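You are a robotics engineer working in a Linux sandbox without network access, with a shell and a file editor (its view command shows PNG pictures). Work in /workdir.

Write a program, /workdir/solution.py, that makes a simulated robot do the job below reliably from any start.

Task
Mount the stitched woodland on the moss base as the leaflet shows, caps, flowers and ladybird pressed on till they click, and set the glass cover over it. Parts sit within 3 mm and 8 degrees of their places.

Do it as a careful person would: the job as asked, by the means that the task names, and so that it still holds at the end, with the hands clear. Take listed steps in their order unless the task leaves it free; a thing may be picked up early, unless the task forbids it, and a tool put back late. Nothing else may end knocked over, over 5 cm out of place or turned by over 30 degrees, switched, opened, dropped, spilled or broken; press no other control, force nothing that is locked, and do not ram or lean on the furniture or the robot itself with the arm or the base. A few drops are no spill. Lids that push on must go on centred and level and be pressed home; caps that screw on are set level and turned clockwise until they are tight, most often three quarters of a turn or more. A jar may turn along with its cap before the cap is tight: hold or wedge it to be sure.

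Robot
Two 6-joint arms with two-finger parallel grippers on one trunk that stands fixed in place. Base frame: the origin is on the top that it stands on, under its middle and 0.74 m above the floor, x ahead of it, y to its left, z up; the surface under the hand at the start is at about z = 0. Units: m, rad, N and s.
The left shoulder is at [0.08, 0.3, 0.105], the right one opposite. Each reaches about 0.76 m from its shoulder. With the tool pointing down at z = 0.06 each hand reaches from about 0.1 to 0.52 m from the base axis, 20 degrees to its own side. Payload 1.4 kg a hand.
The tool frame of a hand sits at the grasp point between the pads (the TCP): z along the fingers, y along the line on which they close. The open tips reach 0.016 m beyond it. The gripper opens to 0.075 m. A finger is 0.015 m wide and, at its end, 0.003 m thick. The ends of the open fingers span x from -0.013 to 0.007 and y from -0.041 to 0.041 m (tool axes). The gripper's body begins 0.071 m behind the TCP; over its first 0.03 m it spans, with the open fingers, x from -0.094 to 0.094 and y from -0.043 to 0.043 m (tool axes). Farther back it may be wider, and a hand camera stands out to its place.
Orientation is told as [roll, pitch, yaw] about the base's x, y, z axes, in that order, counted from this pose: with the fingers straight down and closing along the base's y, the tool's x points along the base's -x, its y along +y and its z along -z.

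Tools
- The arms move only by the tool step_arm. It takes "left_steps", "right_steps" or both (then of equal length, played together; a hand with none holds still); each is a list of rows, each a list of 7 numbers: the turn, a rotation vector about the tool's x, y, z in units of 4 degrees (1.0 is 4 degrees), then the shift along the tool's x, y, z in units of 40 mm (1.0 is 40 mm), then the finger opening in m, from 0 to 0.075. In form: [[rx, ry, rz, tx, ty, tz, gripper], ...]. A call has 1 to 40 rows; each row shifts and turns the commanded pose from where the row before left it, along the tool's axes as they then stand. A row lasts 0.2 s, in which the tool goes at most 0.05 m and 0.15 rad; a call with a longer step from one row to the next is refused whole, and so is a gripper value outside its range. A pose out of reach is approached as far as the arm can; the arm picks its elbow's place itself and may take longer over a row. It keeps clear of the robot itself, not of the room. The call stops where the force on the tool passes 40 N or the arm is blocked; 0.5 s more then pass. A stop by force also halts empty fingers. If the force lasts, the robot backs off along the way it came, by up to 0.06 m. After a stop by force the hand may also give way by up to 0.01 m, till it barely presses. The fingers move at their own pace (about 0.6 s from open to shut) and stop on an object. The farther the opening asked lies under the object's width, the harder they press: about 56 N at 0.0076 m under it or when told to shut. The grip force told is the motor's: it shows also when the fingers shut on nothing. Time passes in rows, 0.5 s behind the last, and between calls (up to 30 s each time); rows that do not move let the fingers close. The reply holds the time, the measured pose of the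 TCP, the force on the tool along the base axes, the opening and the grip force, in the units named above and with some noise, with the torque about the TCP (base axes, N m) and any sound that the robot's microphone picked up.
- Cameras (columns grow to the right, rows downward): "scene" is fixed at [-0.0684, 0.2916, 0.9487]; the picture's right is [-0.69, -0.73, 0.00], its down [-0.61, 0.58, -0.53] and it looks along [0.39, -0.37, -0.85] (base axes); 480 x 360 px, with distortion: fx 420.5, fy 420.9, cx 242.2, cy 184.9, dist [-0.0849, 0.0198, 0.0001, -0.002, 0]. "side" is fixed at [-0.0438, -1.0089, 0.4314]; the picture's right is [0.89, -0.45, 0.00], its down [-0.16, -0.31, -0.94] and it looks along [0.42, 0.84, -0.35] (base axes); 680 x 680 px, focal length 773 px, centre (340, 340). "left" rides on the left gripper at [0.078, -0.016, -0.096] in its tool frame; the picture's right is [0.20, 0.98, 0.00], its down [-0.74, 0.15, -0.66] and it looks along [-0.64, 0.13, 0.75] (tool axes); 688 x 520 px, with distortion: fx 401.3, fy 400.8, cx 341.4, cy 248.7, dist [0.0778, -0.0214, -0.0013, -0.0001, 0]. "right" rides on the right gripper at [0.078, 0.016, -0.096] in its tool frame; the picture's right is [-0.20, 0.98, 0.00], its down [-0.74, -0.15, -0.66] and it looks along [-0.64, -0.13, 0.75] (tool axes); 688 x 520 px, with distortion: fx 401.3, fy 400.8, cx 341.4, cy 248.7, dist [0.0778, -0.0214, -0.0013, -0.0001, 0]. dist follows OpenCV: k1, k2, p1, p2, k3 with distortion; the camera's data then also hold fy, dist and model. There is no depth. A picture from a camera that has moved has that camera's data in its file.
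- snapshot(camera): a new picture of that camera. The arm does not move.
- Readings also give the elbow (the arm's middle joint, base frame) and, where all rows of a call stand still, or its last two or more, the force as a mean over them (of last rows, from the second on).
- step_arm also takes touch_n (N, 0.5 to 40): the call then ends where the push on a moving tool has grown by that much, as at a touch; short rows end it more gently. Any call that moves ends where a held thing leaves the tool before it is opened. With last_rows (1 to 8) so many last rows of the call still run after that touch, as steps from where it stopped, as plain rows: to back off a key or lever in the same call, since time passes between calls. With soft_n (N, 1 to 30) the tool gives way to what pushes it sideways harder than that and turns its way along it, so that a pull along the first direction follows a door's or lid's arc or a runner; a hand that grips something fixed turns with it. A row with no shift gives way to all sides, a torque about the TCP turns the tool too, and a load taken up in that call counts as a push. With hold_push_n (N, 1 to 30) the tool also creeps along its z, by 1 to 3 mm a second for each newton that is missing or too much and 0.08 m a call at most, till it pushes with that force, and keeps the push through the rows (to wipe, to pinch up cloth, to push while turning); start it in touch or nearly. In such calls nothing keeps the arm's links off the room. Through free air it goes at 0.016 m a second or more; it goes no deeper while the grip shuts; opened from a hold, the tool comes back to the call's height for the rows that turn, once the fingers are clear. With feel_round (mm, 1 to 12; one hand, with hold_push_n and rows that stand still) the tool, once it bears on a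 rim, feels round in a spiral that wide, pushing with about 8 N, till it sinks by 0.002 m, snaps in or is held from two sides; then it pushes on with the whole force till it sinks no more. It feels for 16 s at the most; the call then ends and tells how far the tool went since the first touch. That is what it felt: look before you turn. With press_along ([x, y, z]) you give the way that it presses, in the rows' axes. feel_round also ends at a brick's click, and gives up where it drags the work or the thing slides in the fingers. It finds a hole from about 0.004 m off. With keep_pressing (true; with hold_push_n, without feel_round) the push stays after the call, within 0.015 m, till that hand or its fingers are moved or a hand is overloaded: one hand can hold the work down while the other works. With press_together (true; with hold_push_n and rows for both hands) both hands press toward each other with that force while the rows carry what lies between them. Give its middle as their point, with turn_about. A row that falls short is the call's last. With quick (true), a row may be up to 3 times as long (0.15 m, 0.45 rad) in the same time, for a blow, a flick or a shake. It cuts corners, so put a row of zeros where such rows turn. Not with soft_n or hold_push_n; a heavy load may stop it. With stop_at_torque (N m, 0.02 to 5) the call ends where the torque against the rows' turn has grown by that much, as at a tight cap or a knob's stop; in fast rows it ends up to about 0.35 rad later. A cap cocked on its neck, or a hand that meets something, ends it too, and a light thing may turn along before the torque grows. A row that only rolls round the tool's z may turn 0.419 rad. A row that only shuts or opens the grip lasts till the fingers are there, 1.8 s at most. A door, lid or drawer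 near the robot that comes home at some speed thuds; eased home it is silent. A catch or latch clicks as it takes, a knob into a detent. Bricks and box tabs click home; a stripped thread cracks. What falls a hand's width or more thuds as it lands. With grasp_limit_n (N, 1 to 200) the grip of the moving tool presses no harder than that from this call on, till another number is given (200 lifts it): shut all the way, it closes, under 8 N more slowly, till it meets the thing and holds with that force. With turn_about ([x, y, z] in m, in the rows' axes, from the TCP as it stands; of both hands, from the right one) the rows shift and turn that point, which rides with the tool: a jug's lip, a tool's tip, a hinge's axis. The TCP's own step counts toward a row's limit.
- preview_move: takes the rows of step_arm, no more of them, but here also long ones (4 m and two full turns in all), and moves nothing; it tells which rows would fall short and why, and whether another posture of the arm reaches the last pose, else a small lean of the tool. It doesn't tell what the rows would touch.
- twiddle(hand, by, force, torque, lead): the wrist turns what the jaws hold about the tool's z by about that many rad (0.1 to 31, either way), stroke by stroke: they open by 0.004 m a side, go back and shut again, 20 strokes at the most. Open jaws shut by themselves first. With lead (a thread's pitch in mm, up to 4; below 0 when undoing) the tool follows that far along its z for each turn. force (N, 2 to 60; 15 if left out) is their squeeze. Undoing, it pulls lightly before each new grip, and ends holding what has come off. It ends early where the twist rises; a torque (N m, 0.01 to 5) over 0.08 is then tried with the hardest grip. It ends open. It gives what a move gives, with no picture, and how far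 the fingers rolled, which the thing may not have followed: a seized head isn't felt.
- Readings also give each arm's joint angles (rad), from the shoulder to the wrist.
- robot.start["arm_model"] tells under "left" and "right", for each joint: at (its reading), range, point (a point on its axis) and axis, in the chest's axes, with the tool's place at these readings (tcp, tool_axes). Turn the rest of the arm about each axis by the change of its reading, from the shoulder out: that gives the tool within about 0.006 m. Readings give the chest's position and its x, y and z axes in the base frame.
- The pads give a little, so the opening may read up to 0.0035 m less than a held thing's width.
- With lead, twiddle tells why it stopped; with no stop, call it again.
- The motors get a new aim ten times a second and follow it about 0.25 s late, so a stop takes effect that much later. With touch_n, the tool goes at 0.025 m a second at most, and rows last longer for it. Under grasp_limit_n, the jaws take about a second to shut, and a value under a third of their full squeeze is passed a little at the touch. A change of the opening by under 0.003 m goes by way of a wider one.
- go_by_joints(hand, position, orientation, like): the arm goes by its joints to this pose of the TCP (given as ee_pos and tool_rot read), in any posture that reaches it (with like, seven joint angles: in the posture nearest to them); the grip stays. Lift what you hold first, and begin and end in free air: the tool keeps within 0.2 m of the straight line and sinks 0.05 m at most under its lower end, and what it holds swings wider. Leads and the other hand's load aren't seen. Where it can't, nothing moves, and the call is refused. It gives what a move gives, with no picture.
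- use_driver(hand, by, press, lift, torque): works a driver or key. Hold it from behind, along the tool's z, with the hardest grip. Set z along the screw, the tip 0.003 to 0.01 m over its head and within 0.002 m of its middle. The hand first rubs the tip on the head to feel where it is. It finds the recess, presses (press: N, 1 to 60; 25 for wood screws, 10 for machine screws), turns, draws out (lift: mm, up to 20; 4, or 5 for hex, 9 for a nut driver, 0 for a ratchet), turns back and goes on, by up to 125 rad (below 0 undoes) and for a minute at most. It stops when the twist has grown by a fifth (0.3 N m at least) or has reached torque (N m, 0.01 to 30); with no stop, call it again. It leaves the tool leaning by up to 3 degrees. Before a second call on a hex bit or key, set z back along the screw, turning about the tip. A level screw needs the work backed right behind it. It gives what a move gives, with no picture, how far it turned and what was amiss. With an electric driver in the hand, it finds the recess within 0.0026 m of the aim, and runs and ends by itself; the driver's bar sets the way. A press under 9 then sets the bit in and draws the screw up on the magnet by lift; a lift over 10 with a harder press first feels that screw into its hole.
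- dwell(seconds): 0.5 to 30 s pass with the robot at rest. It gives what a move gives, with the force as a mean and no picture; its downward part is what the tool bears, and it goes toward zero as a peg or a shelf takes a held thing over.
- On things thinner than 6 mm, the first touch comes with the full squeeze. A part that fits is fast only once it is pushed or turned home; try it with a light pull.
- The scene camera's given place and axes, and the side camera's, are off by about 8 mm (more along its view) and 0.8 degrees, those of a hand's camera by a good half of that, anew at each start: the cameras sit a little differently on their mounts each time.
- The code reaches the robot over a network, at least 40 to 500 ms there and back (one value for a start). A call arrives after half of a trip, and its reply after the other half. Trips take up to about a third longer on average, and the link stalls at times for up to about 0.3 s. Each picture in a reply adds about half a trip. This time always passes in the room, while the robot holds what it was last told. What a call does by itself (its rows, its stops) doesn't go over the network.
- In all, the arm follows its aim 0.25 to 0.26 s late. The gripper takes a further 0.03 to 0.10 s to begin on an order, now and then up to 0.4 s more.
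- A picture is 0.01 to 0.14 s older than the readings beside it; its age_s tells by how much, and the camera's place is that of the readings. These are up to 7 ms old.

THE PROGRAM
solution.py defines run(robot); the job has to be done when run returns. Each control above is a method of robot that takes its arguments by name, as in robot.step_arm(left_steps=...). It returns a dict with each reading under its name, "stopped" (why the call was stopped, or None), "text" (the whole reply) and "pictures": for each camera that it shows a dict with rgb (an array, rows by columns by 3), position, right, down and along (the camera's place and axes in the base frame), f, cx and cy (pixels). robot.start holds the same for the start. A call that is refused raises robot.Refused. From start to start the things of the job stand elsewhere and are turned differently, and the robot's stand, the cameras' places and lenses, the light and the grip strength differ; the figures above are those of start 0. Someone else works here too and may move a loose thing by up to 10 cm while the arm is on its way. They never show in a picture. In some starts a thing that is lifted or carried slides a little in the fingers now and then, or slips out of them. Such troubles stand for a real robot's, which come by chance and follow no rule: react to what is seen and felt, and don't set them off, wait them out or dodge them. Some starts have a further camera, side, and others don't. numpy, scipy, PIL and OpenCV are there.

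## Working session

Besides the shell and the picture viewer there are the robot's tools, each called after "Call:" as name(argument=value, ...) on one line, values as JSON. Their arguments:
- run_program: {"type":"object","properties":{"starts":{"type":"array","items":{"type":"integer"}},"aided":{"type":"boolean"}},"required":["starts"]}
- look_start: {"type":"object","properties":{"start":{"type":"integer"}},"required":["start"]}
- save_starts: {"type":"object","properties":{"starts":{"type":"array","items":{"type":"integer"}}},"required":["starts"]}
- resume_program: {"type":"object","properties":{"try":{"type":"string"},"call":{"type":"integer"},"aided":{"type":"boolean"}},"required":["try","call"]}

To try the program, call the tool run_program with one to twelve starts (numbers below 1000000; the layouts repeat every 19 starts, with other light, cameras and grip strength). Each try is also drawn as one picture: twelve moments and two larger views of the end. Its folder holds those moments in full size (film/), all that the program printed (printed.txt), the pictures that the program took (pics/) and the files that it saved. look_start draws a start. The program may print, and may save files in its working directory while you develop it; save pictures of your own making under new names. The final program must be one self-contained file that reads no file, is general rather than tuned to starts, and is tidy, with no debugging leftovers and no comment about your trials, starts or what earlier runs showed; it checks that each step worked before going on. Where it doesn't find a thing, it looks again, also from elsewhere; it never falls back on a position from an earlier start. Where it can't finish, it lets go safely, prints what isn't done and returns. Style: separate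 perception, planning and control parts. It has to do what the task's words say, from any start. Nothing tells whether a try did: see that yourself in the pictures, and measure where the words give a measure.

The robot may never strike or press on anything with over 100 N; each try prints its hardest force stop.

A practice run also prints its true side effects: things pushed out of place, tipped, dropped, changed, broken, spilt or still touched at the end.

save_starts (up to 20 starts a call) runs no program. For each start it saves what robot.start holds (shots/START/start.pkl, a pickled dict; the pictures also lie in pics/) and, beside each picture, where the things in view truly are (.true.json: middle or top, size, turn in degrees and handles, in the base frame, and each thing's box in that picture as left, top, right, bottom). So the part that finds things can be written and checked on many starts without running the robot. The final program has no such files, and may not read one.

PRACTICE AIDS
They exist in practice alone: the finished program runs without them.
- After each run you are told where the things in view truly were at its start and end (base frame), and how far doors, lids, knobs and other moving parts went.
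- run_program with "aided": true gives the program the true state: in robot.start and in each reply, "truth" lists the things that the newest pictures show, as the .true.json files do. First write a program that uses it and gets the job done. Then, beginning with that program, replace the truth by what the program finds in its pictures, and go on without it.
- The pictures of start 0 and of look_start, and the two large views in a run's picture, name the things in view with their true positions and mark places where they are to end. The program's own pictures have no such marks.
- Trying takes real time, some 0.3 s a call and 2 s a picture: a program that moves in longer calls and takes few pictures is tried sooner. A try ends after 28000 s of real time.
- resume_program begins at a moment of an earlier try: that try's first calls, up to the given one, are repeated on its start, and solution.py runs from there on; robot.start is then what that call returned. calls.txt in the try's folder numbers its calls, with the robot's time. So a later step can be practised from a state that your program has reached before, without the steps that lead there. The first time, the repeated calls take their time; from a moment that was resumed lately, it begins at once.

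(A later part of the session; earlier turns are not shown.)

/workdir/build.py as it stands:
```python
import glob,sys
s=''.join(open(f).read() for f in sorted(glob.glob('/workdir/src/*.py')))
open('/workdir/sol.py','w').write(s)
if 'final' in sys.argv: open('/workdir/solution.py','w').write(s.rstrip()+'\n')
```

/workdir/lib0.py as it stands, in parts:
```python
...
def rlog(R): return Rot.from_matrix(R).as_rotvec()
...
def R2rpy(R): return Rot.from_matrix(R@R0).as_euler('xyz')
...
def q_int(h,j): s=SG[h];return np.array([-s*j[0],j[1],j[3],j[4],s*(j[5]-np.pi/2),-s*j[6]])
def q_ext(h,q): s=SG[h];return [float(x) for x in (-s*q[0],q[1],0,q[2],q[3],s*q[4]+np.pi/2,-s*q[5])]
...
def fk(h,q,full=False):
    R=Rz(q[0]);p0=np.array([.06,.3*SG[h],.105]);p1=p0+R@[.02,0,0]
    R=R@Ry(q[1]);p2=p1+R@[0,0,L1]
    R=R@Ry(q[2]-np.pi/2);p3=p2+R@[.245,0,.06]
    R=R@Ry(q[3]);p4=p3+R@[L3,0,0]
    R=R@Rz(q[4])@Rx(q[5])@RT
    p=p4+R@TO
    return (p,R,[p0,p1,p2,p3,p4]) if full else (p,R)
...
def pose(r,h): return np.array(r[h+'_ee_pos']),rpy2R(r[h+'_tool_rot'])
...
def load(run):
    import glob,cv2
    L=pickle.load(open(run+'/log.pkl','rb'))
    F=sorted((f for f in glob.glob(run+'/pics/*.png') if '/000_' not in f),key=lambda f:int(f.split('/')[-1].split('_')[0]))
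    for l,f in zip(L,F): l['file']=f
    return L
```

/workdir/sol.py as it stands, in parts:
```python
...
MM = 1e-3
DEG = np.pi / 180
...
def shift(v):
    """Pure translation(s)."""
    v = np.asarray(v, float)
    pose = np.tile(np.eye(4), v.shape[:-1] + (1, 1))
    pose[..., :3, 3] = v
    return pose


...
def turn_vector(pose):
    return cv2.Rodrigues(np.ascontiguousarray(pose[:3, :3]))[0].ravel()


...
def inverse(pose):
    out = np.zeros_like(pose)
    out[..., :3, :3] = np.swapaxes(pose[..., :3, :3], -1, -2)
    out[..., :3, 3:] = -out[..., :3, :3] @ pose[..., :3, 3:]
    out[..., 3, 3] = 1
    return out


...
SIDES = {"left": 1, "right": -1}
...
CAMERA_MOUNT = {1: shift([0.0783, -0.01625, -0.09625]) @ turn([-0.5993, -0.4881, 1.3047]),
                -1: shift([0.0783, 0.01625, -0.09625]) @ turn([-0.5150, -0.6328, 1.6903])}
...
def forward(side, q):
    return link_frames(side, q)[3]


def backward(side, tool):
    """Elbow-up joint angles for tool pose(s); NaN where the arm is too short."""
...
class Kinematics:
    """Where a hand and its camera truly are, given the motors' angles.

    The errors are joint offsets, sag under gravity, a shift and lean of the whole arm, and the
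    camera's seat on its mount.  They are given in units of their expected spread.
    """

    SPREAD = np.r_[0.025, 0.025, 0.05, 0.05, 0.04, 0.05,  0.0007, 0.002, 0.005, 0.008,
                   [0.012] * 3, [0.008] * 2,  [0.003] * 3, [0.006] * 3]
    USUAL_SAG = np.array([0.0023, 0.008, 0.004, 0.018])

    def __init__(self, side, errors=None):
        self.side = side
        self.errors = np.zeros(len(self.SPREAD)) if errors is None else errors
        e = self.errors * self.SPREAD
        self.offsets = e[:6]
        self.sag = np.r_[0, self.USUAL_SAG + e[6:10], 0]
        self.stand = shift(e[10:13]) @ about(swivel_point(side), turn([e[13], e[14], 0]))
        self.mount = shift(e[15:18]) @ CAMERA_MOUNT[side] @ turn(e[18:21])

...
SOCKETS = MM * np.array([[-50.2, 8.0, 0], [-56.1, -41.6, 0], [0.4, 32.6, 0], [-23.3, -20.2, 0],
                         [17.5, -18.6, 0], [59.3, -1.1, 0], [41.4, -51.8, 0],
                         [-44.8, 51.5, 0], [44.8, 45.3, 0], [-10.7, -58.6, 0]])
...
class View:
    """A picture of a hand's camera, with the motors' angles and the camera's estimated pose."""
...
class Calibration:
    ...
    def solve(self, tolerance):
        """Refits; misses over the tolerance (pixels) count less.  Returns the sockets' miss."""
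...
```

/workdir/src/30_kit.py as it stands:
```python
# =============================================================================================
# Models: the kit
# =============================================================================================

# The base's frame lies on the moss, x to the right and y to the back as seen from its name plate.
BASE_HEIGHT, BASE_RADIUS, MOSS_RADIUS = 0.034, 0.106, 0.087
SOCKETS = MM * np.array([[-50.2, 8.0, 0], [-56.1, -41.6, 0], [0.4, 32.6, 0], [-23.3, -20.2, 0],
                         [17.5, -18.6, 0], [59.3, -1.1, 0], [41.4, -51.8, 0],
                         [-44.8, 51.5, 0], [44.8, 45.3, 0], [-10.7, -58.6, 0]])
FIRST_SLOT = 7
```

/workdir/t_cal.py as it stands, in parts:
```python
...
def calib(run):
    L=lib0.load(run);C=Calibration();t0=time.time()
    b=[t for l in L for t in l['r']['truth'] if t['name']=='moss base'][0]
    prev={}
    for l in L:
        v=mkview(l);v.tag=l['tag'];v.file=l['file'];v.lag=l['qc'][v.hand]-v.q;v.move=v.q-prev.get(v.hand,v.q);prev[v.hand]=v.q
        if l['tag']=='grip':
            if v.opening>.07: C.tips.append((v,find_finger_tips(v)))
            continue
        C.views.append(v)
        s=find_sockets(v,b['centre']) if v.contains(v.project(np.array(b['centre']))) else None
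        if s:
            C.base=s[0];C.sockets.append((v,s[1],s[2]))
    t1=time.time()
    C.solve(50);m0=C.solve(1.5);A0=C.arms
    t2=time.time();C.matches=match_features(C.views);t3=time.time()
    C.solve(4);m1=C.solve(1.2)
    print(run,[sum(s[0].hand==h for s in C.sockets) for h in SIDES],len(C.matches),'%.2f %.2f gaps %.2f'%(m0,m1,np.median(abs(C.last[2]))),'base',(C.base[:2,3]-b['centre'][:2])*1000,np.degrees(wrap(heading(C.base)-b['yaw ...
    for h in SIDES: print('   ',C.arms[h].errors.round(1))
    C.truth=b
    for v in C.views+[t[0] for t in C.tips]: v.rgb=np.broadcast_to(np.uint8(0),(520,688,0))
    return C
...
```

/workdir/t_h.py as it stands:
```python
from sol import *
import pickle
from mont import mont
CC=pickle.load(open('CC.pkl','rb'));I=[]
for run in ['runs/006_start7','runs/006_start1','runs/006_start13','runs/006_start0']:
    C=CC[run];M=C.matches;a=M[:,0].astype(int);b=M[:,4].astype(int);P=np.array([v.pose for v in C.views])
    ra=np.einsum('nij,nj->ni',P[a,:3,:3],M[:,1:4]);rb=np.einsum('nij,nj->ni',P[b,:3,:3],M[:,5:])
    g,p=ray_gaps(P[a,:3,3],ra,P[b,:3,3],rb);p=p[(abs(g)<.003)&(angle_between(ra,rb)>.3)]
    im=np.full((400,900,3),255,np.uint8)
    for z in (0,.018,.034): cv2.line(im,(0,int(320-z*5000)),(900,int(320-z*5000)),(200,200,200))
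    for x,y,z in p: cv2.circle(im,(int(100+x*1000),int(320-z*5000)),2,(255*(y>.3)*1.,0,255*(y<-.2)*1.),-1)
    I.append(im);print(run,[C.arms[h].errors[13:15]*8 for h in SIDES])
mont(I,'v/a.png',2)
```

View /workdir/v/a.png

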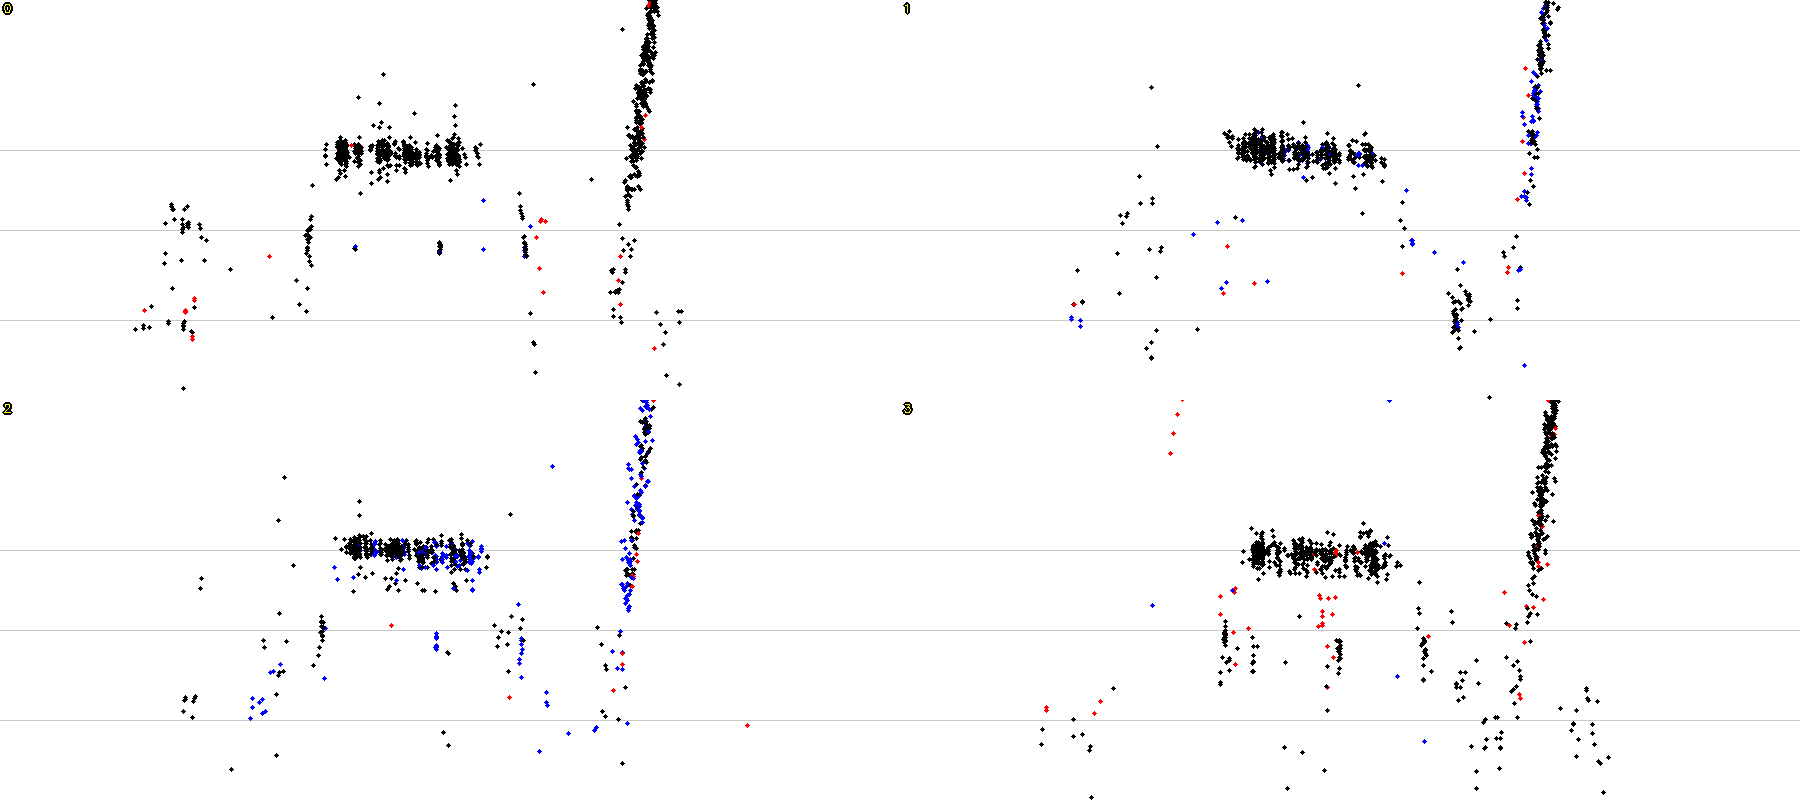

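```bash
cd /workdir && python3 - <<'EOF'
import re,numpy as np
from sol import SOCKETS
d=np.array([-0.0,0.40,0.42,0.32,-0.21,0.11,0.17,0.07,0.06,-0.13,-0.21,-0.38,0.31,-0.45,-0.31,0.61,-0.48,-0.24,0.45,-0.11]).reshape(10,2)
S=SOCKETS[:,:2]*1000+d;print(S.round(2).tolist())
s=open('src/30_kit.py').read()
s=re.sub(r'SOCKETS = .*?\]\]\)','SOCKETS = MM * np.array(%s)'%np.c_[S,np.zeros(10)].round(2).tolist(),s,flags=re.S)
open('src/30_kit.py','w').write(s)
s=open('src/20_arm_model.py').read()
a=s.index('    SPREAD =');b=s.index('        self.stand')
s=s[:a]+'''    USUAL = MM * np.r_[[0] * 6,  1.1, 2, 6, 13,  0, 0, -4,  0, -17.5,  0, 0, -1,  0, 0, 0]
    SPREAD = MM * np.r_[15, 10, 40, 35, 30, 45,  0.6, 4, 5, 5,  3, 3, 2,  3, 4,  4, 3, 4,  4, 4, 4]

    def __init__(self, side, errors=None):
        self.side = side
        self.errors = np.zeros(len(self.SPREAD)) if errors is None else errors
        e = self.USUAL + self.errors * self.SPREAD
        self.offsets = e[:6]
        self.sag = np.r_[0, e[6:10], 0]
'''+s[b:]
open('src/20_arm_model.py','w').write(s)
s=open('t_cal.py').read()
s=s.replace("prev[v.hand]=v.q","prev[v.hand]=v.q;v.q0=v.q;v.q=v.q-v.lag*[.48,.05,.035,.045,.07,.13]").replace("    for h in SIDES: print('   ',C.arms[h].errors.round(1))\n","")
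open('t_cal.py','w').write(s)
EOF
python3 build.py; python3 t_cal.py; python3 t_h.py; python3 -c "
from sol import *
import pickle
np.set_printoptions(precision=1,suppress=True,linewidth=220)
A=np.array([a.errors for C in pickle.load(open('CC.pkl','rb')).values() for a in C.arms.values()]);print(A.mean(0),A.std(0),sep='\n')"
```

```text
[[-50.2, 8.4], [-55.68, -41.28], [0.19, 32.71], [-23.13, -20.13], [17.56, -18.73], [59.09, -1.48], [41.71, -52.25], [-45.11, 52.11], [44.32, 45.06], [-10.25, -58.71]]
runs/004_start17 [24, 24] 7420 0.38 0.41 gaps 0.38 base [-7.41  1.73] -0.2 [7.8  1.22 6.28 3.16]
runs/004_start2 [24, 15] 8057 0.40 0.46 gaps 0.61 base [11.63  8.  ] 1.5 [5.97 1.2  4.34 3.44]
runs/004_start4 [24, 24] 9049 0.43 0.43 gaps 0.41 base [-4.52 -1.13] -0.1 [5.6  0.79 4.9  1.96]
runs/006_start0 [10, 10] 2979 0.28 0.33 gaps 0.35 base [-1.11 -1.88] -0.3 [2.7  0.4  3.53 1.19]
runs/006_start1 [11, 7] 2408 0.34 0.42 gaps 0.41 base [-2.47  2.1 ] -1.2 [2.81 0.68 3.07 0.95]
runs/006_start11 [12, 10] 2581 0.43 0.50 gaps 0.49 base [ 1.17 -2.59] -1.3 [3.27 0.49 2.93 0.8 ]
runs/006_start12 [10, 10] 2629 0.25 0.34 gaps 0.35 base [-7.24  3.57] 0.1 [3.3  0.46 2.98 0.86]
runs/006_start13 [10, 10] 2343 0.25 0.28 gaps 0.36 base [-2.69 -5.21] -0.7 [2.83 0.52 3.09 0.82]
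runs/006_start14 [12, 11] 2947 0.21 0.25 gaps 0.35 base [-12.87  -6.9 ] -1.8 [2.97 0.52 2.93 1.38]
runs/006_start16 [11, 11] 2787 0.31 0.39 gaps 0.33 base [ 2.09 -2.13] -1.6 [3.74 0.61 4.1  1.49]
runs/006_start18 [10, 10] 2185 0.37 0.36 gaps 0.39 base [ 5.77 -5.12] -0.5 [3.51 0.78 4.23 1.09]
runs/006_start3 [10, 10] 2582 0.28 0.37 gaps 0.39 base [-1.01  6.84] 1.2 [3.38 0.67 4.14 1.43]
runs/006_start5 [10, 10] 2760 0.26 0.33 gaps 0.33 base [-2.99 -1.5 ] -1.0 [3.63 0.53 4.08 1.34]
runs/006_start6 [10, 10] 2552 0.19 0.25 gaps 0.31 base [-8.46 -1.46] 0.0 [3.58 0.52 3.78 1.04]
runs/006_start7 [10, 10] 2757 0.25 0.30 gaps 0.30 base [-1.03 -3.17] -0.1 [3.23 0.7  4.46 1.26]
runs/006_start7 [array([11.94273953, -1.39046769]), array([-7.65484429, 13.93081507])]
runs/006_start1 [array([-9.56928515, 12.52315683]), array([10.9274486 , -4.14471477])]
runs/006_start13 [array([  0.76504374, -14.10445879]), array([ 6.08426221, -1.25115897])]
runs/006_start0 [array([-0.7478575 ,  0.61338007]), array([ 1.48459951, 17.17761917])]
[ 0.3  0.2 -0.3  0.2 -0.1 -0.1  0.1  0.2 -0.4  0.1  0.1  0.   0.6  0.2  0.  -0.  -0.1  0.2  0.3  0.2  0. ]
[1.1 0.9 0.7 0.9 0.9 1.  0.9 1.  0.9 1.2 0.6 0.6 0.8 0.9 1.1 0.8 0.8 0.9 1.  1.1 1.2]
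```

View /workdir/v/a.png

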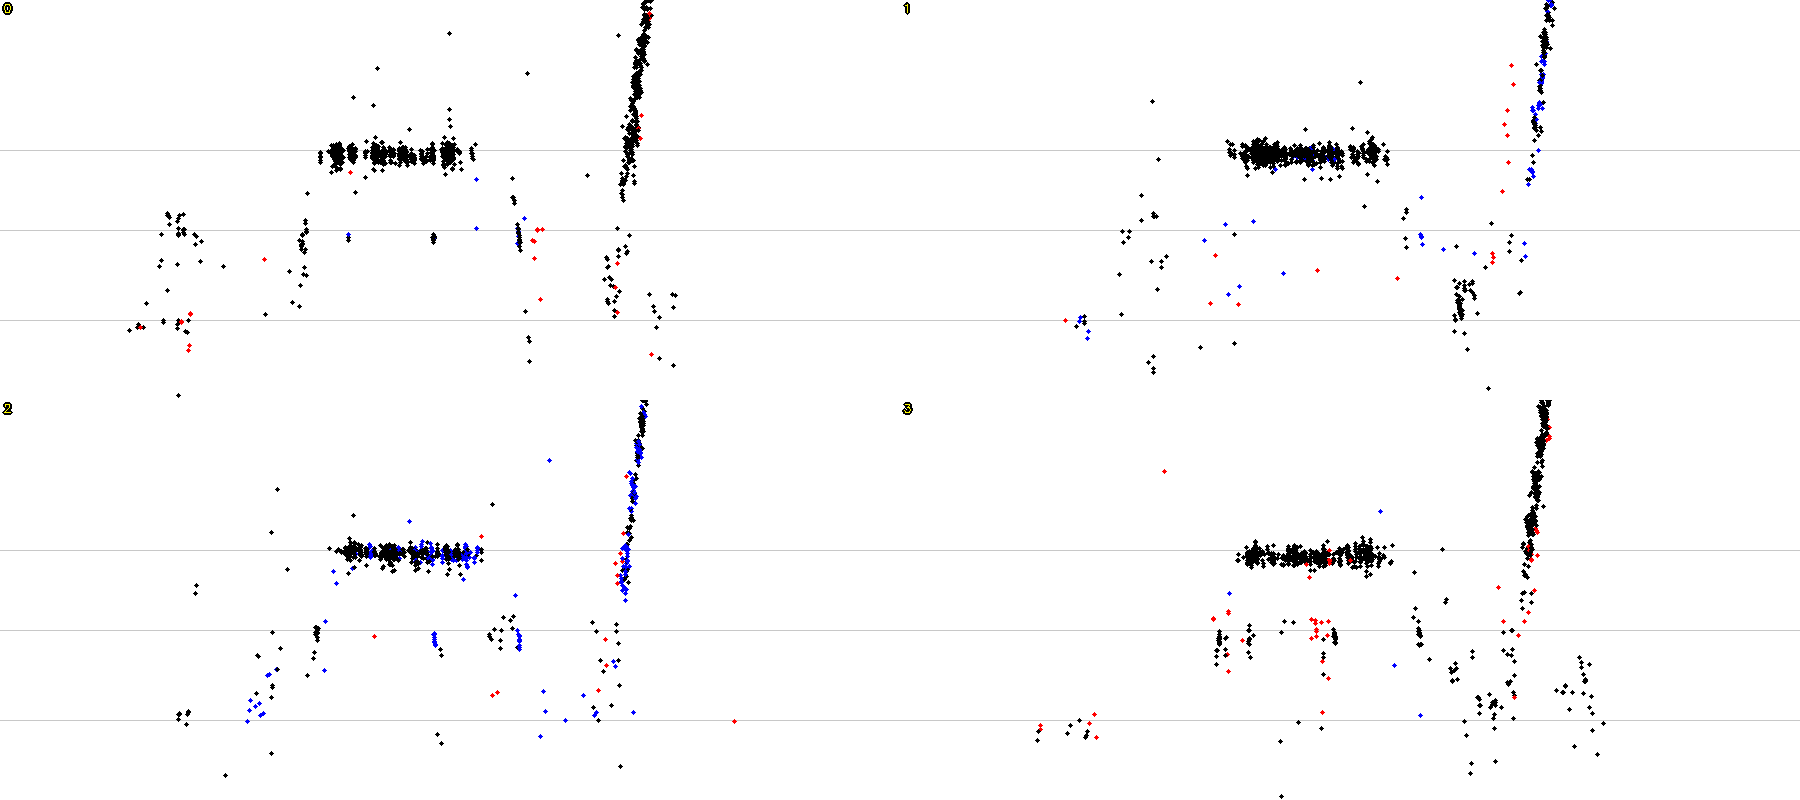

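```bash
cd /workdir && cat > solution.py <<'EOF'
import sys;sys.path.insert(0,'/workdir')
from sol import *
import lib0,pickle
def rows_between(qs,side,g):
    T=forward(side,np.array(qs));S=inverse(T[:-1])@T[1:]
    return [[*map(float,turn_vector(s)/(4*DEG)),*map(float,s[:3,3]/.04),g] for s in S]
def run(robot):
    h='left';rng=np.random.default_rng(1);LOG=[]
    def rd(r):
        p,R=lib0.pose(r,h);T=shift(p);T[:3,:3]=R;return backward(1,T)
    q0=np.array([-.3,.25,1.2,1.3,.1,.2]);p,R=lib0.fk(h,q0);print(p)
    r=robot.go_by_joints(hand=h,position=list(map(float,p)),orientation=list(map(float,lib0.R2rpy(R))),like=lib0.q_ext(h,q0))
    aim=q0.copy()
    def send(qs,tag):
        nonlocal aim
        r=robot.step_arm(left_steps=rows_between([aim]+list(qs),1,.075));aim=np.array(qs[-1]);LOG.append((tag,np.array(qs),rd(r),r['clock']));return rd(r)
    D=np.array([5.2,19.5,16.5,11,11.5,9])*MM
    # staircase
    for s in (1,-1):
        send([q0+s*D*.5],'pre')
        for k in range(16): send([aim+s*D*.08],'stair')
    # dither
    for name,amps,hold in (('d1',np.linspace(2,.8,10),1),('d2',np.linspace(1.4,.7,8),2),('d3',np.linspace(3,1,14),1)):
        for k in range(6):
            c=q0+rng.normal(0,1,6)*D*.4
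            send([c+D*a*(-1)**i for i,a in enumerate(amps) for _ in range(hold)]+[c],name)
    # pulses
    for s in (1,-1):
        q=send([q0],'pre')
        for a in (1,1.2,1.4,1.4,1.6,1.6,1.8,1.8,2,2,2.4,2.4):
            q=send([q+s*D*a,q],'pulse')
    pickle.dump(LOG,open('log.pkl','wb'))
EOF
cat runs/007_start2/calls.txt | tail -12; tail -30 runs/007_start2/printed.txt | cut -c1-400
```

```text
67 78.5 s step_arm
68 79.6 s step_arm
69 80.8 s step_arm
70 82.0 s step_arm
71 83.1 s step_arm
72 84.3 s step_arm
73 85.5 s step_arm
74 86.6 s step_arm
75 89.5 s step_arm
76 90.5 s step_arm
77 91.5 s step_arm
78 92.6 s step_arm
left_mean force: [-0.78, 0.09, -2.09]
left_moment: [0.05, -0.07, -0.09]
left_width: 0.0
left_grasp_force: 45.1
left_joint angles: [-0.044, 0.204, 0.0, 1.927, 1.031, 1.583, 0.25]
left_elbow: [0.134, 0.303, 0.3639]
right_ee_pos: [0.2945, -0.5246, 0.1285]
right_tool_rot: [0.007, 0.024, -0.016]
right_contact_force: [0.2, 0.7, -0.1]
right_mean force: [0.07, -0.19, 0.09]
right_moment: [-0.03, 0.01, -0.01]
right_width: 0.0749
right_grasp_force: 0.1
right_joint angles: [-0.675, 0.356, 0.0, 1.395, 1.414, 1.58, -0.66]
right_elbow: [0.1481, -0.37, 0.352]
left joints allow a turn about the tool's z of: [2.443, -1.745]
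chest position: [-0.0, -0.0001, 0.1049]
chest axes: [[1.0, 0.0, 0.0], [0.0, 1.0, 0.0], [0.0, 0.0, 1.0]]
stopped in row 12 (left hand): the force on the tool changed by as much as was asked; the commanded pose now lies on the row's line, as far along as the tool got | nt: [0.02, 0.02, -0.02]
right_width: 0.0749
right_grasp_force: 0.1
right_joint angles: [-0.675, 0.356, 0.0, 1.395, 1.414, 1.58, -0.66]
right_elbow: [0.1481, -0.37, 0.352]
left joints allow a turn about the tool's z of: [2.443, -1.745]
chest position: [-0.0, -0.0001, 0.1049]
chest axes: [[1.0, 0.0, 0.0], [0.0, 1.0, 0.0], [0.0, 0.0, 1.0]]
stopped in row 12 (left hand): the force on the tool changed by as much as was asked; the commanded pose now lies on the row's line, as far along as the tool got [0.331, 0.3029, 0.0332]
[0.3309, 0.3029, 0.0334] [0.6, 0.7, 1.2]
[0.3309, 0.3029, 0.0334] [-0.6, 0.2, 0.9]
[0.3272, 0.3024, 0.0653] [-0.2, -0.4, -1.3]
```

Call:
run_program(starts=[7,3], aided=true)

```text
start 7: the program crashed; ended at 32 s after 36 calls; force stops 0; side effects: none; picture: runs/008_start7/film.png
truly, at the start (base frame, m): moss base middle [0.301, -0.058, 0.017], turned -84.0 degrees; stitched snail middle [0.188, 0.332, 0.007], turned 111.0 degrees; stitched acorn middle [0.093, 0.031, 0.021], turned 144.0 degrees; stitched acorn middle [0.145, 0.345, 0.01], turned -126.0 degrees; tall fern middle [0.569, 0.261, 0.005], turned -14.0 degrees; short fern middle [0.191, 0.248, 0.005], turned -36.0 degrees; short toadstool stalk middle [0.234, 0.43, 0.023], turned -50.0 degrees; medium toadstool stalk middle [0.263, 0.093, 0.033], turned -47.0 degrees; tall toadstool stalk middle [0.421, 0.29, 0.05], turned -90.0 degrees; short flower stem middle [0.153, 0.374, 0.027], turned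 55.0 degrees; tall flower stem middle [0.421, 0.22, 0.046], turned -90.0 degrees; glass cover middle [0.263, -0.444, 0.091], turned 88.0 degrees; toadstool cap middle [0.159, -0.218, 0.009], turned 176.0 degrees; toadstool cap middle [0.447, -0.254, 0.01], turned -91.0 degrees; toadstool cap middle [0.078, -0.15, 0.014], turned 97.0 degrees; flower head middle [0.14, 0.267, 0.009], turned 106.0 degrees
truly, at the end (base frame, m): moss base middle [0.301, -0.058, 0.017], turned -84.0 degrees; stitched snail middle [0.188, 0.332, 0.007], turned 111.0 degrees; stitched acorn middle [0.093, 0.031, 0.021], turned 144.0 degrees; stitched acorn middle [0.145, 0.345, 0.01], turned -126.0 degrees; tall fern middle [0.569, 0.261, 0.005], turned -14.0 degrees; short fern middle [0.191, 0.248, 0.005], turned -36.0 degrees; short toadstool stalk middle [0.234, 0.43, 0.023], turned -50.0 degrees; medium toadstool stalk middle [0.263, 0.093, 0.033], turned -47.0 degrees; tall toadstool stalk middle [0.421, 0.29, 0.05], turned -90.0 degrees; short flower stem middle [0.153, 0.374, 0.027], turned 55.0 degrees; tall flower stem middle [0.421, 0.22, 0.046], turned -90.0 degrees; glass cover middle [0.263, -0.444, 0.091], turned 88.0 degrees; toadstool cap middle [0.159, -0.218, 0.009], turned 176.0 degrees; toadstool cap middle [0.447, -0.254, 0.01], turned -91.0 degrees; toadstool cap middle [0.078, -0.15, 0.014], turned 97.0 degrees; flower head middle [0.14, 0.267, 0.009], turned 106.0 degrees
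[0.4234 0.2141 0.2128]
Traceback (most recent call last):
  File "solution.py", line 26, in run
    send([c+D*a*(-1)**i for i,a in enumerate(amps) for _ in range(hold)]+[c],name)
    ~~~~^^^^^^^^^^^^^^^^^^^^^^^^^^^^^^^^^^^^^^^^^^^^^^^^^^^^^^^^^^^^^^^^^^^^^^^^^^
  File "solution.py", line 16, in send
    r=robot.step_arm(left_steps=rows_between([aim]+list(qs),1,.075));aim=np.array(qs[-1]);LOG.append((tag,np.array(qs),rd(r),r['clock']));return rd(r)
Refused: row 1 steps farther than a row can; nothing moved

start 3: the program crashed; ended at 28 s after 36 calls; force stops 0; side effects: none; picture: runs/008_start3/film.png
truly, at the start (base frame, m): moss base middle [0.317, -0.008, 0.017], turned -87.0 degrees; stitched snail middle [0.164, 0.332, 0.018], turned -134.0 degrees; stitched acorn middle [0.135, 0.069, 0.021], turned 11.0 degrees; stitched acorn middle [0.31, 0.445, 0.027], turned -114.0 degrees; tall fern middle [0.551, 0.333, 0.005], turned -149.0 degrees; short fern middle [0.463, 0.099, 0.005], turned -2.0 degrees; short toadstool stalk middle [0.129, 0.172, 0.023], turned -99.0 degrees; medium toadstool stalk middle [0.187, 0.225, 0.033], turned -35.0 degrees; tall toadstool stalk middle [0.421, 0.34, 0.05], turned -90.0 degrees; short flower stem middle [0.51, 0.472, 0.027], turned -175.0 degrees; tall flower stem middle [0.421, 0.27, 0.046], turned -90.0 degrees; glass cover middle [0.264, -0.378, 0.091], turned -95.0 degrees; toadstool cap middle [0.439, -0.371, 0.009], turned -177.0 degrees; toadstool cap middle [0.339, -0.212, 0.01], turned 88.0 degrees; toadstool cap middle [0.111, -0.126, 0.014], turned -136.0 degrees; flower head middle [0.392, 0.197, 0.027], turned -139.0 degrees
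truly, at the end (base frame, m): moss base middle [0.317, -0.008, 0.017], turned -87.0 degrees; stitched snail middle [0.164, 0.332, 0.018], turned -134.0 degrees; stitched acorn middle [0.135, 0.069, 0.021], turned 11.0 degrees; stitched acorn middle [0.31, 0.445, 0.027], turned -114.0 degrees; tall fern middle [0.551, 0.333, 0.005], turned -149.0 degrees; short fern middle [0.463, 0.099, 0.005], turned -2.0 degrees; short toadstool stalk middle [0.129, 0.172, 0.023], turned -99.0 degrees; medium toadstool stalk middle [0.187, 0.225, 0.033], turned -35.0 degrees; tall toadstool stalk middle [0.421, 0.34, 0.05], turned -90.0 degrees; short flower stem middle [0.51, 0.472, 0.027], turned -175.0 degrees; tall flower stem middle [0.421, 0.27, 0.046], turned -90.0 degrees; glass cover middle [0.264, -0.378, 0.091], turned -95.0 degrees; toadstool cap middle [0.439, -0.371, 0.009], turned -177.0 degrees; toadstool cap middle [0.339, -0.212, 0.01], turned 88.0 degrees; toadstool cap middle [0.111, -0.126, 0.014], turned -136.0 degrees; flower head middle [0.392, 0.197, 0.027], turned -139.0 degrees
[0.4234 0.2141 0.2128]
Traceback (most recent call last):
  File "solution.py", line 26, in run
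    send([c+D*a*(-1)**i for i,a in enumerate(amps) for _ in range(hold)]+[c],name)
    ~~~~^^^^^^^^^^^^^^^^^^^^^^^^^^^^^^^^^^^^^^^^^^^^^^^^^^^^^^^^^^^^^^^^^^^^^^^^^^
  File "solution.py", line 16, in send
    r=robot.step_arm(left_steps=rows_between([aim]+list(qs),1,.075));aim=np.array(qs[-1]);LOG.append((tag,np.array(qs),rd(r),r['clock']));return rd(r)
Refused: row 1 steps farther than a row can; nothing moved
```

```bash
cd /workdir && sed -i 's/D=np.array(\[5.2,19.5,16.5,11,11.5,9\])/D=np.array([5.2,19.5,-16.5,11,11.5,9])/' solution.py
```

```text
(no output)
```

Call:
run_program(starts=[7], aided=true)

```text
start 7: the program ran to its end; ended at 123 s after 79 calls; force stops 0; side effects: none; picture: runs/009_start7/film.png
truly, at the start (base frame, m): moss base middle [0.301, -0.058, 0.017], turned -84.0 degrees; stitched snail middle [0.188, 0.332, 0.007], turned 111.0 degrees; stitched acorn middle [0.093, 0.031, 0.021], turned 144.0 degrees; stitched acorn middle [0.145, 0.345, 0.01], turned -126.0 degrees; tall fern middle [0.569, 0.261, 0.005], turned -14.0 degrees; short fern middle [0.191, 0.248, 0.005], turned -36.0 degrees; short toadstool stalk middle [0.234, 0.43, 0.023], turned -50.0 degrees; medium toadstool stalk middle [0.263, 0.093, 0.033], turned -47.0 degrees; tall toadstool stalk middle [0.421, 0.29, 0.05], turned -90.0 degrees; short flower stem middle [0.153, 0.374, 0.027], turned 55.0 degrees; tall flower stem middle [0.421, 0.22, 0.046], turned -90.0 degrees; glass cover middle [0.263, -0.444, 0.091], turned 88.0 degrees; toadstool cap middle [0.159, -0.218, 0.009], turned 176.0 degrees; toadstool cap middle [0.447, -0.254, 0.01], turned -91.0 degrees; toadstool cap middle [0.078, -0.15, 0.014], turned 97.0 degrees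; flower head middle [0.14, 0.267, 0.009], turned 106.0 degrees
truly, at the end (base frame, m): moss base middle [0.301, -0.058, 0.017], turned -84.0 degrees; stitched snail middle [0.188, 0.332, 0.007], turned 111.0 degrees; stitched acorn middle [0.093, 0.031, 0.021], turned 144.0 degrees; stitched acorn middle [0.145, 0.345, 0.01], turned -126.0 degrees; tall fern middle [0.569, 0.261, 0.005], turned -14.0 degrees; short fern middle [0.191, 0.248, 0.005], turned -36.0 degrees; short toadstool stalk middle [0.234, 0.43, 0.023], turned -50.0 degrees; medium toadstool stalk middle [0.263, 0.093, 0.033], turned -47.0 degrees; tall toadstool stalk middle [0.421, 0.29, 0.05], turned -90.0 degrees; short flower stem middle [0.153, 0.374, 0.027], turned 55.0 degrees; tall flower stem middle [0.421, 0.22, 0.046], turned -90.0 degrees; glass cover middle [0.263, -0.444, 0.091], turned 88.0 degrees; toadstool cap middle [0.159, -0.218, 0.009], turned 176.0 degrees; toadstool cap middle [0.447, -0.254, 0.01], turned -91.0 degrees; toadstool cap middle [0.078, -0.15, 0.014], turned 97.0 degrees; flower head middle [0.14, 0.267, 0.009], turned 106.0 degrees
[0.4234 0.2141 0.2128]
```

```bash
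cd /workdir && python3 -c "
import pickle,numpy as np
np.set_printoptions(precision=1,suppress=True,linewidth=220)
L=pickle.load(open('runs/009_start7/log.pkl','rb'));p=L[0][2]
for t,qs,r,c in L: print(t,(qs[-1]-r)*1e3,(r-p)*1e3);p=r
"
```

```text
pre [  2.8  13.7 -18.4  -4.8  16.4  12.5] [0. 0. 0. 0. 0. 0.]
stair [  3.3  16.7 -20.7  -3.4  14.   11.4] [-0.1 -1.4  1.  -0.6  3.2  1.8]
stair [  4.6  18.2 -22.3  -1.9  12.7  12.9] [-0.9  0.   0.2 -0.6  2.3 -0.8]
stair [  3.5  19.9 -23.6  -1.   15.9  10.3] [ 1.5 -0.1 -0.  -0.  -2.3  3.2]
stair [  4.9  20.4 -23.5  -0.4   5.3  11.6] [-1.   1.  -1.4  0.3 11.5 -0.6]
stair [  3.   19.1 -19.9   0.6   7.4  10.3] [ 2.3  2.9 -5.  -0.1 -1.2  2. ]
stair [  2.9  20.5 -21.8   2.4   8.9   9.6] [ 0.5  0.2  0.6 -0.9 -0.6  1.4]
stair [  3.3  21.5 -22.4   3.    9.5  11.3] [ 0.   0.6 -0.7  0.3  0.4 -0.9]
stair [  3.6  22.5 -22.6   3.3  10.4  11.9] [ 0.1  0.6 -1.2  0.6 -0.   0.1]
stair [  5.1  20.4 -21.3   2.5   6.   11.4] [-1.1  3.7 -2.6  1.7  5.3  1.3]
stair [  5.2  20.  -21.7   2.8   4.   13.4] [ 0.4  2.  -0.9  0.6  2.9 -1.3]
stair [  5.4  21.3 -22.3   3.4   5.7  12.1] [ 0.2  0.3 -0.7  0.2 -0.8  2.1]
stair [  5.8  22.8 -23.7   4.3   6.6  12.8] [0. 0. 0. 0. 0. 0.]
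stair [  5.2  15.6 -21.    8.1   8.9   5.8] [ 1.   8.8 -4.  -2.9 -1.3  7.8]
stair [  6.   16.9 -19.3   8.6   8.5   6. ] [-0.3  0.2 -3.   0.4  1.3  0.5]
stair [  2.3  18.4 -19.7   9.1  10.9   2.8] [ 4.1  0.1 -0.9  0.4 -1.5  3.9]
stair [  1.8  20.  -21.   10.   12.2   2.7] [ 0.9  0.  -0.  -0.1 -0.3  0.8]
pre [ -2.4 -24.2  11.6 -13.7 -14.3 -10.7] [-7.7 -0.3  5.  -1.4  0.3 -7.1]
stair [ -2.8 -26.3  12.6 -14.2 -13.6 -10.5] [ 0.   0.5  0.3 -0.3 -1.6 -0.9]
stair [ -2.  -24.7  10.7 -13.3 -14.6  -9.9] [-1.3 -3.2  3.2 -1.8  0.1 -1.4]
stair [ -3.2 -20.7   8.3 -11.7 -11.3 -10.9] [ 0.8 -5.5  3.7 -2.5 -4.2  0.3]
stair [ -3.4 -22.4   9.8 -12.6 -12.3 -11.4] [-0.3  0.1 -0.2  0.1  0.1 -0.3]
stair [ -3.4 -23.8  11.4 -13.9 -13.4 -11.8] [-0.4 -0.1 -0.3  0.4  0.1 -0.3]
stair [ -3.  -21.9   7.2 -10.5 -16.2 -11.5] [-0.9 -3.5  5.6 -4.3  1.9 -0.9]
stair [ -4.1 -23.6  11.3 -11.9 -12.3 -12.6] [ 0.7  0.2 -2.8  0.5 -4.8  0.3]
stair [ -4.4 -23.6  10.5 -10.7 -10.9 -13.1] [-0.  -1.6  2.1 -2.1 -2.3 -0.2]
stair [ -4.6 -23.9   9.2 -10.7 -10.  -13.5] [-0.2 -1.3  2.6 -0.9 -1.9 -0.3]
stair [ -4.1 -25.2  10.2 -11.4 -13.  -11.5] [-0.9 -0.2  0.4 -0.1  2.1 -2.7]
stair [ -3.5 -19.    3.2  -8.2 -12.5 -11. ] [-1.  -7.8  8.3 -4.2 -1.4 -1.2]
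stair [ -4.  -20.6   4.5  -9.  -13.4 -11.7] [0. 0. 0. 0. 0. 0.]
stair [ -4.2 -23.1   7.9 -11.9  -7.1 -10.2] [-0.2  0.9 -2.1  2.  -7.2 -2.3]
stair [ -5.  -21.5   7.9  -9.4  -7.1 -12.8] [ 0.4 -3.2  1.3 -3.4 -0.9  1.9]
stair [ -5.3 -22.5   8.1  -9.7  -8.1 -13.4] [-0.1 -0.6  1.1 -0.6  0.  -0.1]
stair [ -4.8 -24.5  10.2 -11.1  -8.4 -13.2] [-1.   0.5 -0.7  0.5 -0.6 -0.9]
d1 [  1.9   9.3 -10.2   3.    5.9   4.2] [  3.3   7.3 -11.2  -0.2  10.3   0.3]
d1 [ 0.7  2.9 -8.5  8.   0.1  3.8] [-0.6  4.5 -1.9  2.   1.8  0.7]
d1 [-0.4 -3.9  0.5  2.9  0.6 -0.3] [ 0.7  1.  -3.4  6.4 -0.5  1. ]
d1 [ 0.5 -6.6  3.2 -3.6  0.9  3.4] [-1.1  2.  -6.   2.7  5.5  1. ]
d1 [ -1.9 -12.6  -1.5  -1.4  -2.2   0.5] [-1.6 -6.8  5.9 -2.8 -1.9  0.1]
d1 [ 2.  -7.9 -0.5  7.2  0.4  0.8] [ 6.1  1.4  0.4  2.3 -0.6  1.3]
d2 [-1.1 -4.7 -5.4 -1.6 -0.1 -0.1] [-2.4 -7.4  1.3  0.3 -8.1 -3.9]
d2 [-2.4 -4.5 -4.1 -1.   1.7 -0.3] [ 2.3  5.3  0.5 -0.7  4.   0.8]
d2 [ 1.2 -3.2 -4.4  1.5 -1.4  0.4] [-2.2 13.  -2.5 -6.5  6.3 -0.7]
d2 [ 1.3 -2.6 -4.   0.4  0.  -0.7] [  0.5 -15.9  -4.3   4.6 -10.5   1.8]
d2 [-1.1 -2.8  0.8 -3.7  0.2 -3.4] [ 0.6 10.7  7.8 -0.7  6.4  2.2]
d2 [ 0.1 -4.2 -6.   2.1  1.3 -3.4] [-0.8  5.1 11.1  0.3  3.6  0.6]
d3 [-0.5 -5.8 -4.9 -0.2 -3.7 -3.7] [ -1.6   1.5 -13.6   5.   -2.2  -4. ]
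d3 [-1.2 -6.2 -6.6 -0.7 -3.1 -3.5] [ 2.2 -8.9 -1.8 -2.6 -6.5  0.9]
d3 [-0.4 -2.6 -7.4  0.7  0.5 -3.8] [ 1.3  5.1 10.1 -2.2  5.9  6.2]
d3 [  0.4  -4.1 -11.    3.1  -2.4  -8.7] [-0.9 -1.8  0.  -3.6  5.7 -4.9]
d3 [-0.2 -6.1 -5.2  2.9 -3.4 -0.1] [-1.5  0.2  3.   2.8 -6.8  2.6]
d3 [ -1.4  -1.5 -15.6   4.7  -2.7  -5.3] [ 1.2  0.4 -7.1 -1.5 -1.7 -3.3]
pre [-3.3 -7.2 -6.6  1.5  2.5 -1. ] [ 2.2  0.5 -0.9  1.5 -1.2  1.2]
pulse [ 0.4 -0.5 -0.3  0.2 -2.3  0.3] [-0.4  0.5  0.3 -0.2  2.3 -0.3]
pulse [ 0.   0.2 -0.6  0.5  0.   0. ] [ 0.  -0.2  0.6 -0.5  0.   0. ]
pulse [-1.5 -0.5  1.4 -0.8  0.6 -1.4] [ 1.5  0.5 -1.4  0.8 -0.6  1.4]
pulse [ 0.3  0.3 -0.6  0.7 -2.1  0.2] [-0.3 -0.3  0.6 -0.7  2.1 -0.2]
pulse [ 0.4 -1.6  2.1 -1.9 -1.8 -1.7] [-0.4  1.6 -2.1  1.9  1.8  1.7]
pulse [ 0.3  2.3 -3.2  1.1 -2.8  2.1] [-0.3 -2.3  3.2 -1.1  2.8 -2.1]
pulse [ 0.2  0.4 -0.8  0.9 -1.7 -0.8] [-0.2 -0.4  0.8 -0.9  1.7  0.8]
pulse [ 2.3 -0.3  0.6 -0.6 -3.2  0.1] [-2.3  0.3 -0.6  0.6  3.2 -0.1]
pulse [-0.4 -0.1 -0.1  0.2 -2.2 -2.4] [ 0.4  0.1  0.1 -0.2  2.2  2.4]
pulse [-1.  -1.7  1.7 -0.4 -1.8 -1.1] [ 1.   1.7 -1.7  0.4  1.8  1.1]
pulse [ -0.2 -10.4   4.   -1.7  -3.   -2.9] [ 0.2 10.4 -4.   1.7  3.   2.9]
pulse [ -0.  -10.2   5.2  -1.3  -3.   -1.5] [ 0.  10.2 -5.2  1.3  3.   1.5]
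pre [ -1.4 -25.9   4.6  -3.4 -13.6 -10.3] [-1.3 -3.4 -2.   1.7 -7.1  0.1]
pulse [-0.   7.8 -6.2  3.6 -0.9  0.3] [ 0.  -7.8  6.2 -3.6  0.9 -0.3]
pulse [-1.5 -0.2  0.5 -0.6  2.5 -1.3] [ 1.5  0.2 -0.5  0.6 -2.5  1.3]
pulse [ 0.3 -1.  -8.1  2.1 -2.2  1.6] [-0.3  1.   8.1 -2.1  2.2 -1.6]
pulse [-2.   0.8 -4.7  0.9  1.1 -2.1] [ 2.  -0.8  4.7 -0.9 -1.1  2.1]
pulse [  0.7  -1.  -10.1   1.7  -0.5   1. ] [-0.7  1.  10.1 -1.7  0.5 -1. ]
pulse [ -1.2   2.6 -12.3   4.6   1.3  -1.4] [ 1.2 -2.6 12.3 -4.6 -1.3  1.4]
pulse [ 1.2 -0.4 -9.7  0.8 -0.3  0.5] [-1.2  0.4  9.7 -0.8  0.3 -0.5]
pulse [  0.4   2.4 -13.5   6.   -0.2  -0. ] [-0.4 -2.4 13.5 -6.   0.2  0. ]
pulse [ -1.2   3.  -12.9   6.    3.    0.7] [ 1.2 -3.  12.9 -6.  -3.  -0.7]
pulse [  1.3   0.9 -14.6   3.4  -0.5   0.6] [-1.3 -0.9 14.6 -3.4  0.5 -0.6]
pulse [ -0.7   4.4 -14.1   4.1   1.5   1. ] [ 0.7 -4.4 14.1 -4.1 -1.5 -1. ]
pulse [  1.8  11.1 -26.9  10.    2.4   1.5] [ -1.8 -11.1  26.9 -10.   -2.4  -1.5]
```

```bash
cd /workdir && python3 -c "
from sol import *
import lib0,glob
np.set_printoptions(precision=2,suppress=True,linewidth=220)
for run in ['runs/006_start7','runs/006_start11','runs/004_start2','runs/004_start4']:
  L=lib0.load(run);A=[];B=[]
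  for l in L:
    h=l['h'];q=lib0.q_int(h,l['r'][h+'_joint angles']);T=forward(SIDES[h],q)
    p,R=lib0.pose(l['r'],h);v=View(h,dict(l['cam'],rgb=None),0);Tc=v.pose@inverse(CAMERA_MOUNT[SIDES[h]])
    A.append(np.r_[p-T[:3,3],lib0.rlog(T[:3,:3].T@R),(inverse(T)@Tc)[:3,3],turn_vector(inverse(T)@Tc)]*1e3)
  A=np.array(A);print(np.median(A,0),np.median(abs(A-np.median(A,0)),0)*1.48,abs(A).max(0),sep='\n');print()
L=lib0.load('runs/006_start7')
for l in L[:12]: print(l['r']['right_joint angles'],l['r']['right_ee_pos'],l['r']['right_tool_rot'],l['r']['chest position'],l['r']['chest axes'][0])
"
```

```text
[-0.    0.04  0.15 -0.2   0.37 -0.1  -0.04  0.08 -0.09 -0.45  0.07 -0.47]
[0.21 0.24 0.25 0.75 0.84 0.88 0.58 0.56 0.34 1.37 1.29 0.98]
[0.53 0.45 0.64 2.72 2.86 2.   1.5  1.15 0.99 2.02 2.35 2.86]

[ 0.03 -0.    0.06  0.1  -0.01  0.06 -0.06  0.03 -0.16 -0.    0.09 -0.59]
[0.17 0.18 0.26 0.83 0.79 0.62 0.72 0.61 0.4  1.31 1.16 0.85]
[0.39 0.62 0.84 2.69 2.51 2.32 1.34 1.39 0.98 2.18 4.15 3.07]

[-0.08 -0.04  0.06  0.15  0.19 -0.06  0.08 -0.16 -0.1  -0.11 -0.47  0.29]
[0.18 0.2  0.25 0.8  1.05 1.2  0.65 0.45 0.37 1.39 1.53 1.09]
[0.62 0.62 0.6  2.26 3.26 2.52 1.17 1.03 1.31 2.68 4.38 3.37]

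[-0.06 -0.    0.06  0.13  0.2   0.09  0.11 -0.31 -0.23  0.14 -0.08 -0.42]
[0.19 0.23 0.31 0.93 0.91 0.94 0.4  0.46 0.32 1.04 1.05 0.98]
[0.6  0.51 0.66 3.14 2.92 2.5  1.36 1.04 1.47 4.77 2.49 2.  ]

[0.01, 0.442, 0.0, 1.285, 1.424, 1.559, 0.012] [0.3978, -0.294, 0.1248] [0.012, 0.01, -0.002] [0.0001, -0.0, 0.1051] [1.0, 0.0, 0.0]
[-0.007, -0.499, 0.0, 0.89, 1.286, 1.553, 0.007] [0.2254, -0.2978, 0.5171] [0.089, -1.464, -0.08] [0.0001, -0.0, 0.1051] [1.0, 0.0, 0.0]
[-0.005, -0.499, 0.0, 0.89, 1.286, 1.552, 0.005] [0.2254, -0.2975, 0.5169] [0.066, -1.465, -0.054] [0.0001, -0.0, 0.1051] [1.0, 0.0, 0.0]
[0.014, -0.499, 0.0, 0.89, 1.286, 1.569, 0.005] [0.2256, -0.2975, 0.5167] [0.047, -1.464, -0.033] [0.0001, -0.0, 0.1051] [1.0, 0.0, 0.0]
[0.019, -0.499, 0.0, 0.89, 1.286, 1.574, 0.005] [0.2256, -0.2975, 0.5166] [0.042, -1.462, -0.028] [0.0001, -0.0, 0.1051] [1.0, 0.0, 0.0]
[0.019, -0.499, 0.0, 0.892, 1.288, 1.574, 0.005] [0.2257, -0.2975, 0.5165] [0.042, -1.462, -0.026] [0.0001, -0.0, 0.1051] [1.0, 0.0, 0.0]
[0.019, -0.499, 0.0, 0.892, 1.288, 1.574, 0.005] [0.2258, -0.2974, 0.5163] [0.04, -1.463, -0.026] [0.0001, -0.0, 0.1051] [1.0, 0.0, 0.0]
[0.017, -0.499, 0.0, 0.892, 1.288, 1.576, 0.005] [0.2259, -0.2976, 0.5162] [0.04, -1.461, -0.028] [0.0001, -0.0, 0.1051] [1.0, 0.0, 0.0]
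[0.017, -0.499, 0.0, 0.892, 1.288, 1.576, 0.005] [0.226, -0.2978, 0.5161] [0.04, -1.461, -0.028] [0.0001, -0.0, 0.1051] [1.0, 0.0, 0.0]
[0.017, -0.499, 0.0, 0.892, 1.288, 1.576, 0.005] [0.226, -0.2976, 0.516] [0.038, -1.461, -0.026] [0.0001, -0.0, 0.1051] [1.0, 0.0, 0.0]
[0.009, -0.499, 0.0, 0.892, 1.288, 1.573, 0.005] [0.2258, -0.2986, 0.5159] [0.044, -1.461, -0.038] [0.0001, -0.0, 0.1051] [1.0, 0.0, 0.0]
[-0.023, -0.499, 0.0, 0.892, 1.288, 1.541, 0.003] [0.2259, -0.2987, 0.5158] [0.061, -1.459, -0.054] [0.0001, -0.0, 0.1051] [1.0, 0.0, 0.0]
```

```bash
cd /workdir && cat > t_q.py <<'EOF'
from sol import *
import lib0,pickle
CC=pickle.load(open('CC.pkl','rb'))
for run in list(CC)[2:9]:
    C=CC[run];L={l['file']:l for l in lib0.load(run)};o=[]
    for w in (0,.5,1):
        for v in C.views:
            l=L[v.file];q=lib0.q_int(v.hand,l['r'][v.hand+'_joint angles']);v.q=v.q0*(1-w)+w*q-v.lag*[.48,.05,.035,.045,.07,.13]
        o+=[C.solve(1.2),np.median(abs(C.last[2]))]
    print(run,np.round(o,2))
EOF
python3 t_q.py; sed -i 's/p,R=lib0.pose(r,h);T=shift(p);T\[:3,:3\]=R;return backward(1,T)/return lib0.q_int(h,r["left_joint angles"])/; s/rd(r),r\[.clock.\]))/rd(r),r))/' solution.py
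python3 - <<'EOF'
s=open('solution.py').read()
s=s.replace("    # staircase","""    for k in range(8):
        r=robot.dwell(seconds=.5);LOG.append(('dwell',np.array([aim]),rd(r),r))
        if k>3: p=robot.snapshot(camera='left')['pictures']['left'];print(p['position'],p['right'],p['along'])
    # staircase""")
open('solution.py','w').write(s)
EOF
```

```text
runs/004_start4 [0.43 0.41 0.46 0.44 0.55 0.51]
runs/006_start0 [0.33 0.35 0.35 0.36 0.39 0.42]
runs/006_start1 [0.42 0.41 0.43 0.43 0.48 0.48]
runs/006_start11 [0.5  0.49 0.49 0.5  0.51 0.53]
runs/006_start12 [0.34 0.35 0.35 0.35 0.36 0.37]
runs/006_start13 [0.28 0.36 0.36 0.39 0.42 0.46]
runs/006_start14 [0.25 0.35 0.26 0.36 0.33 0.41]
```

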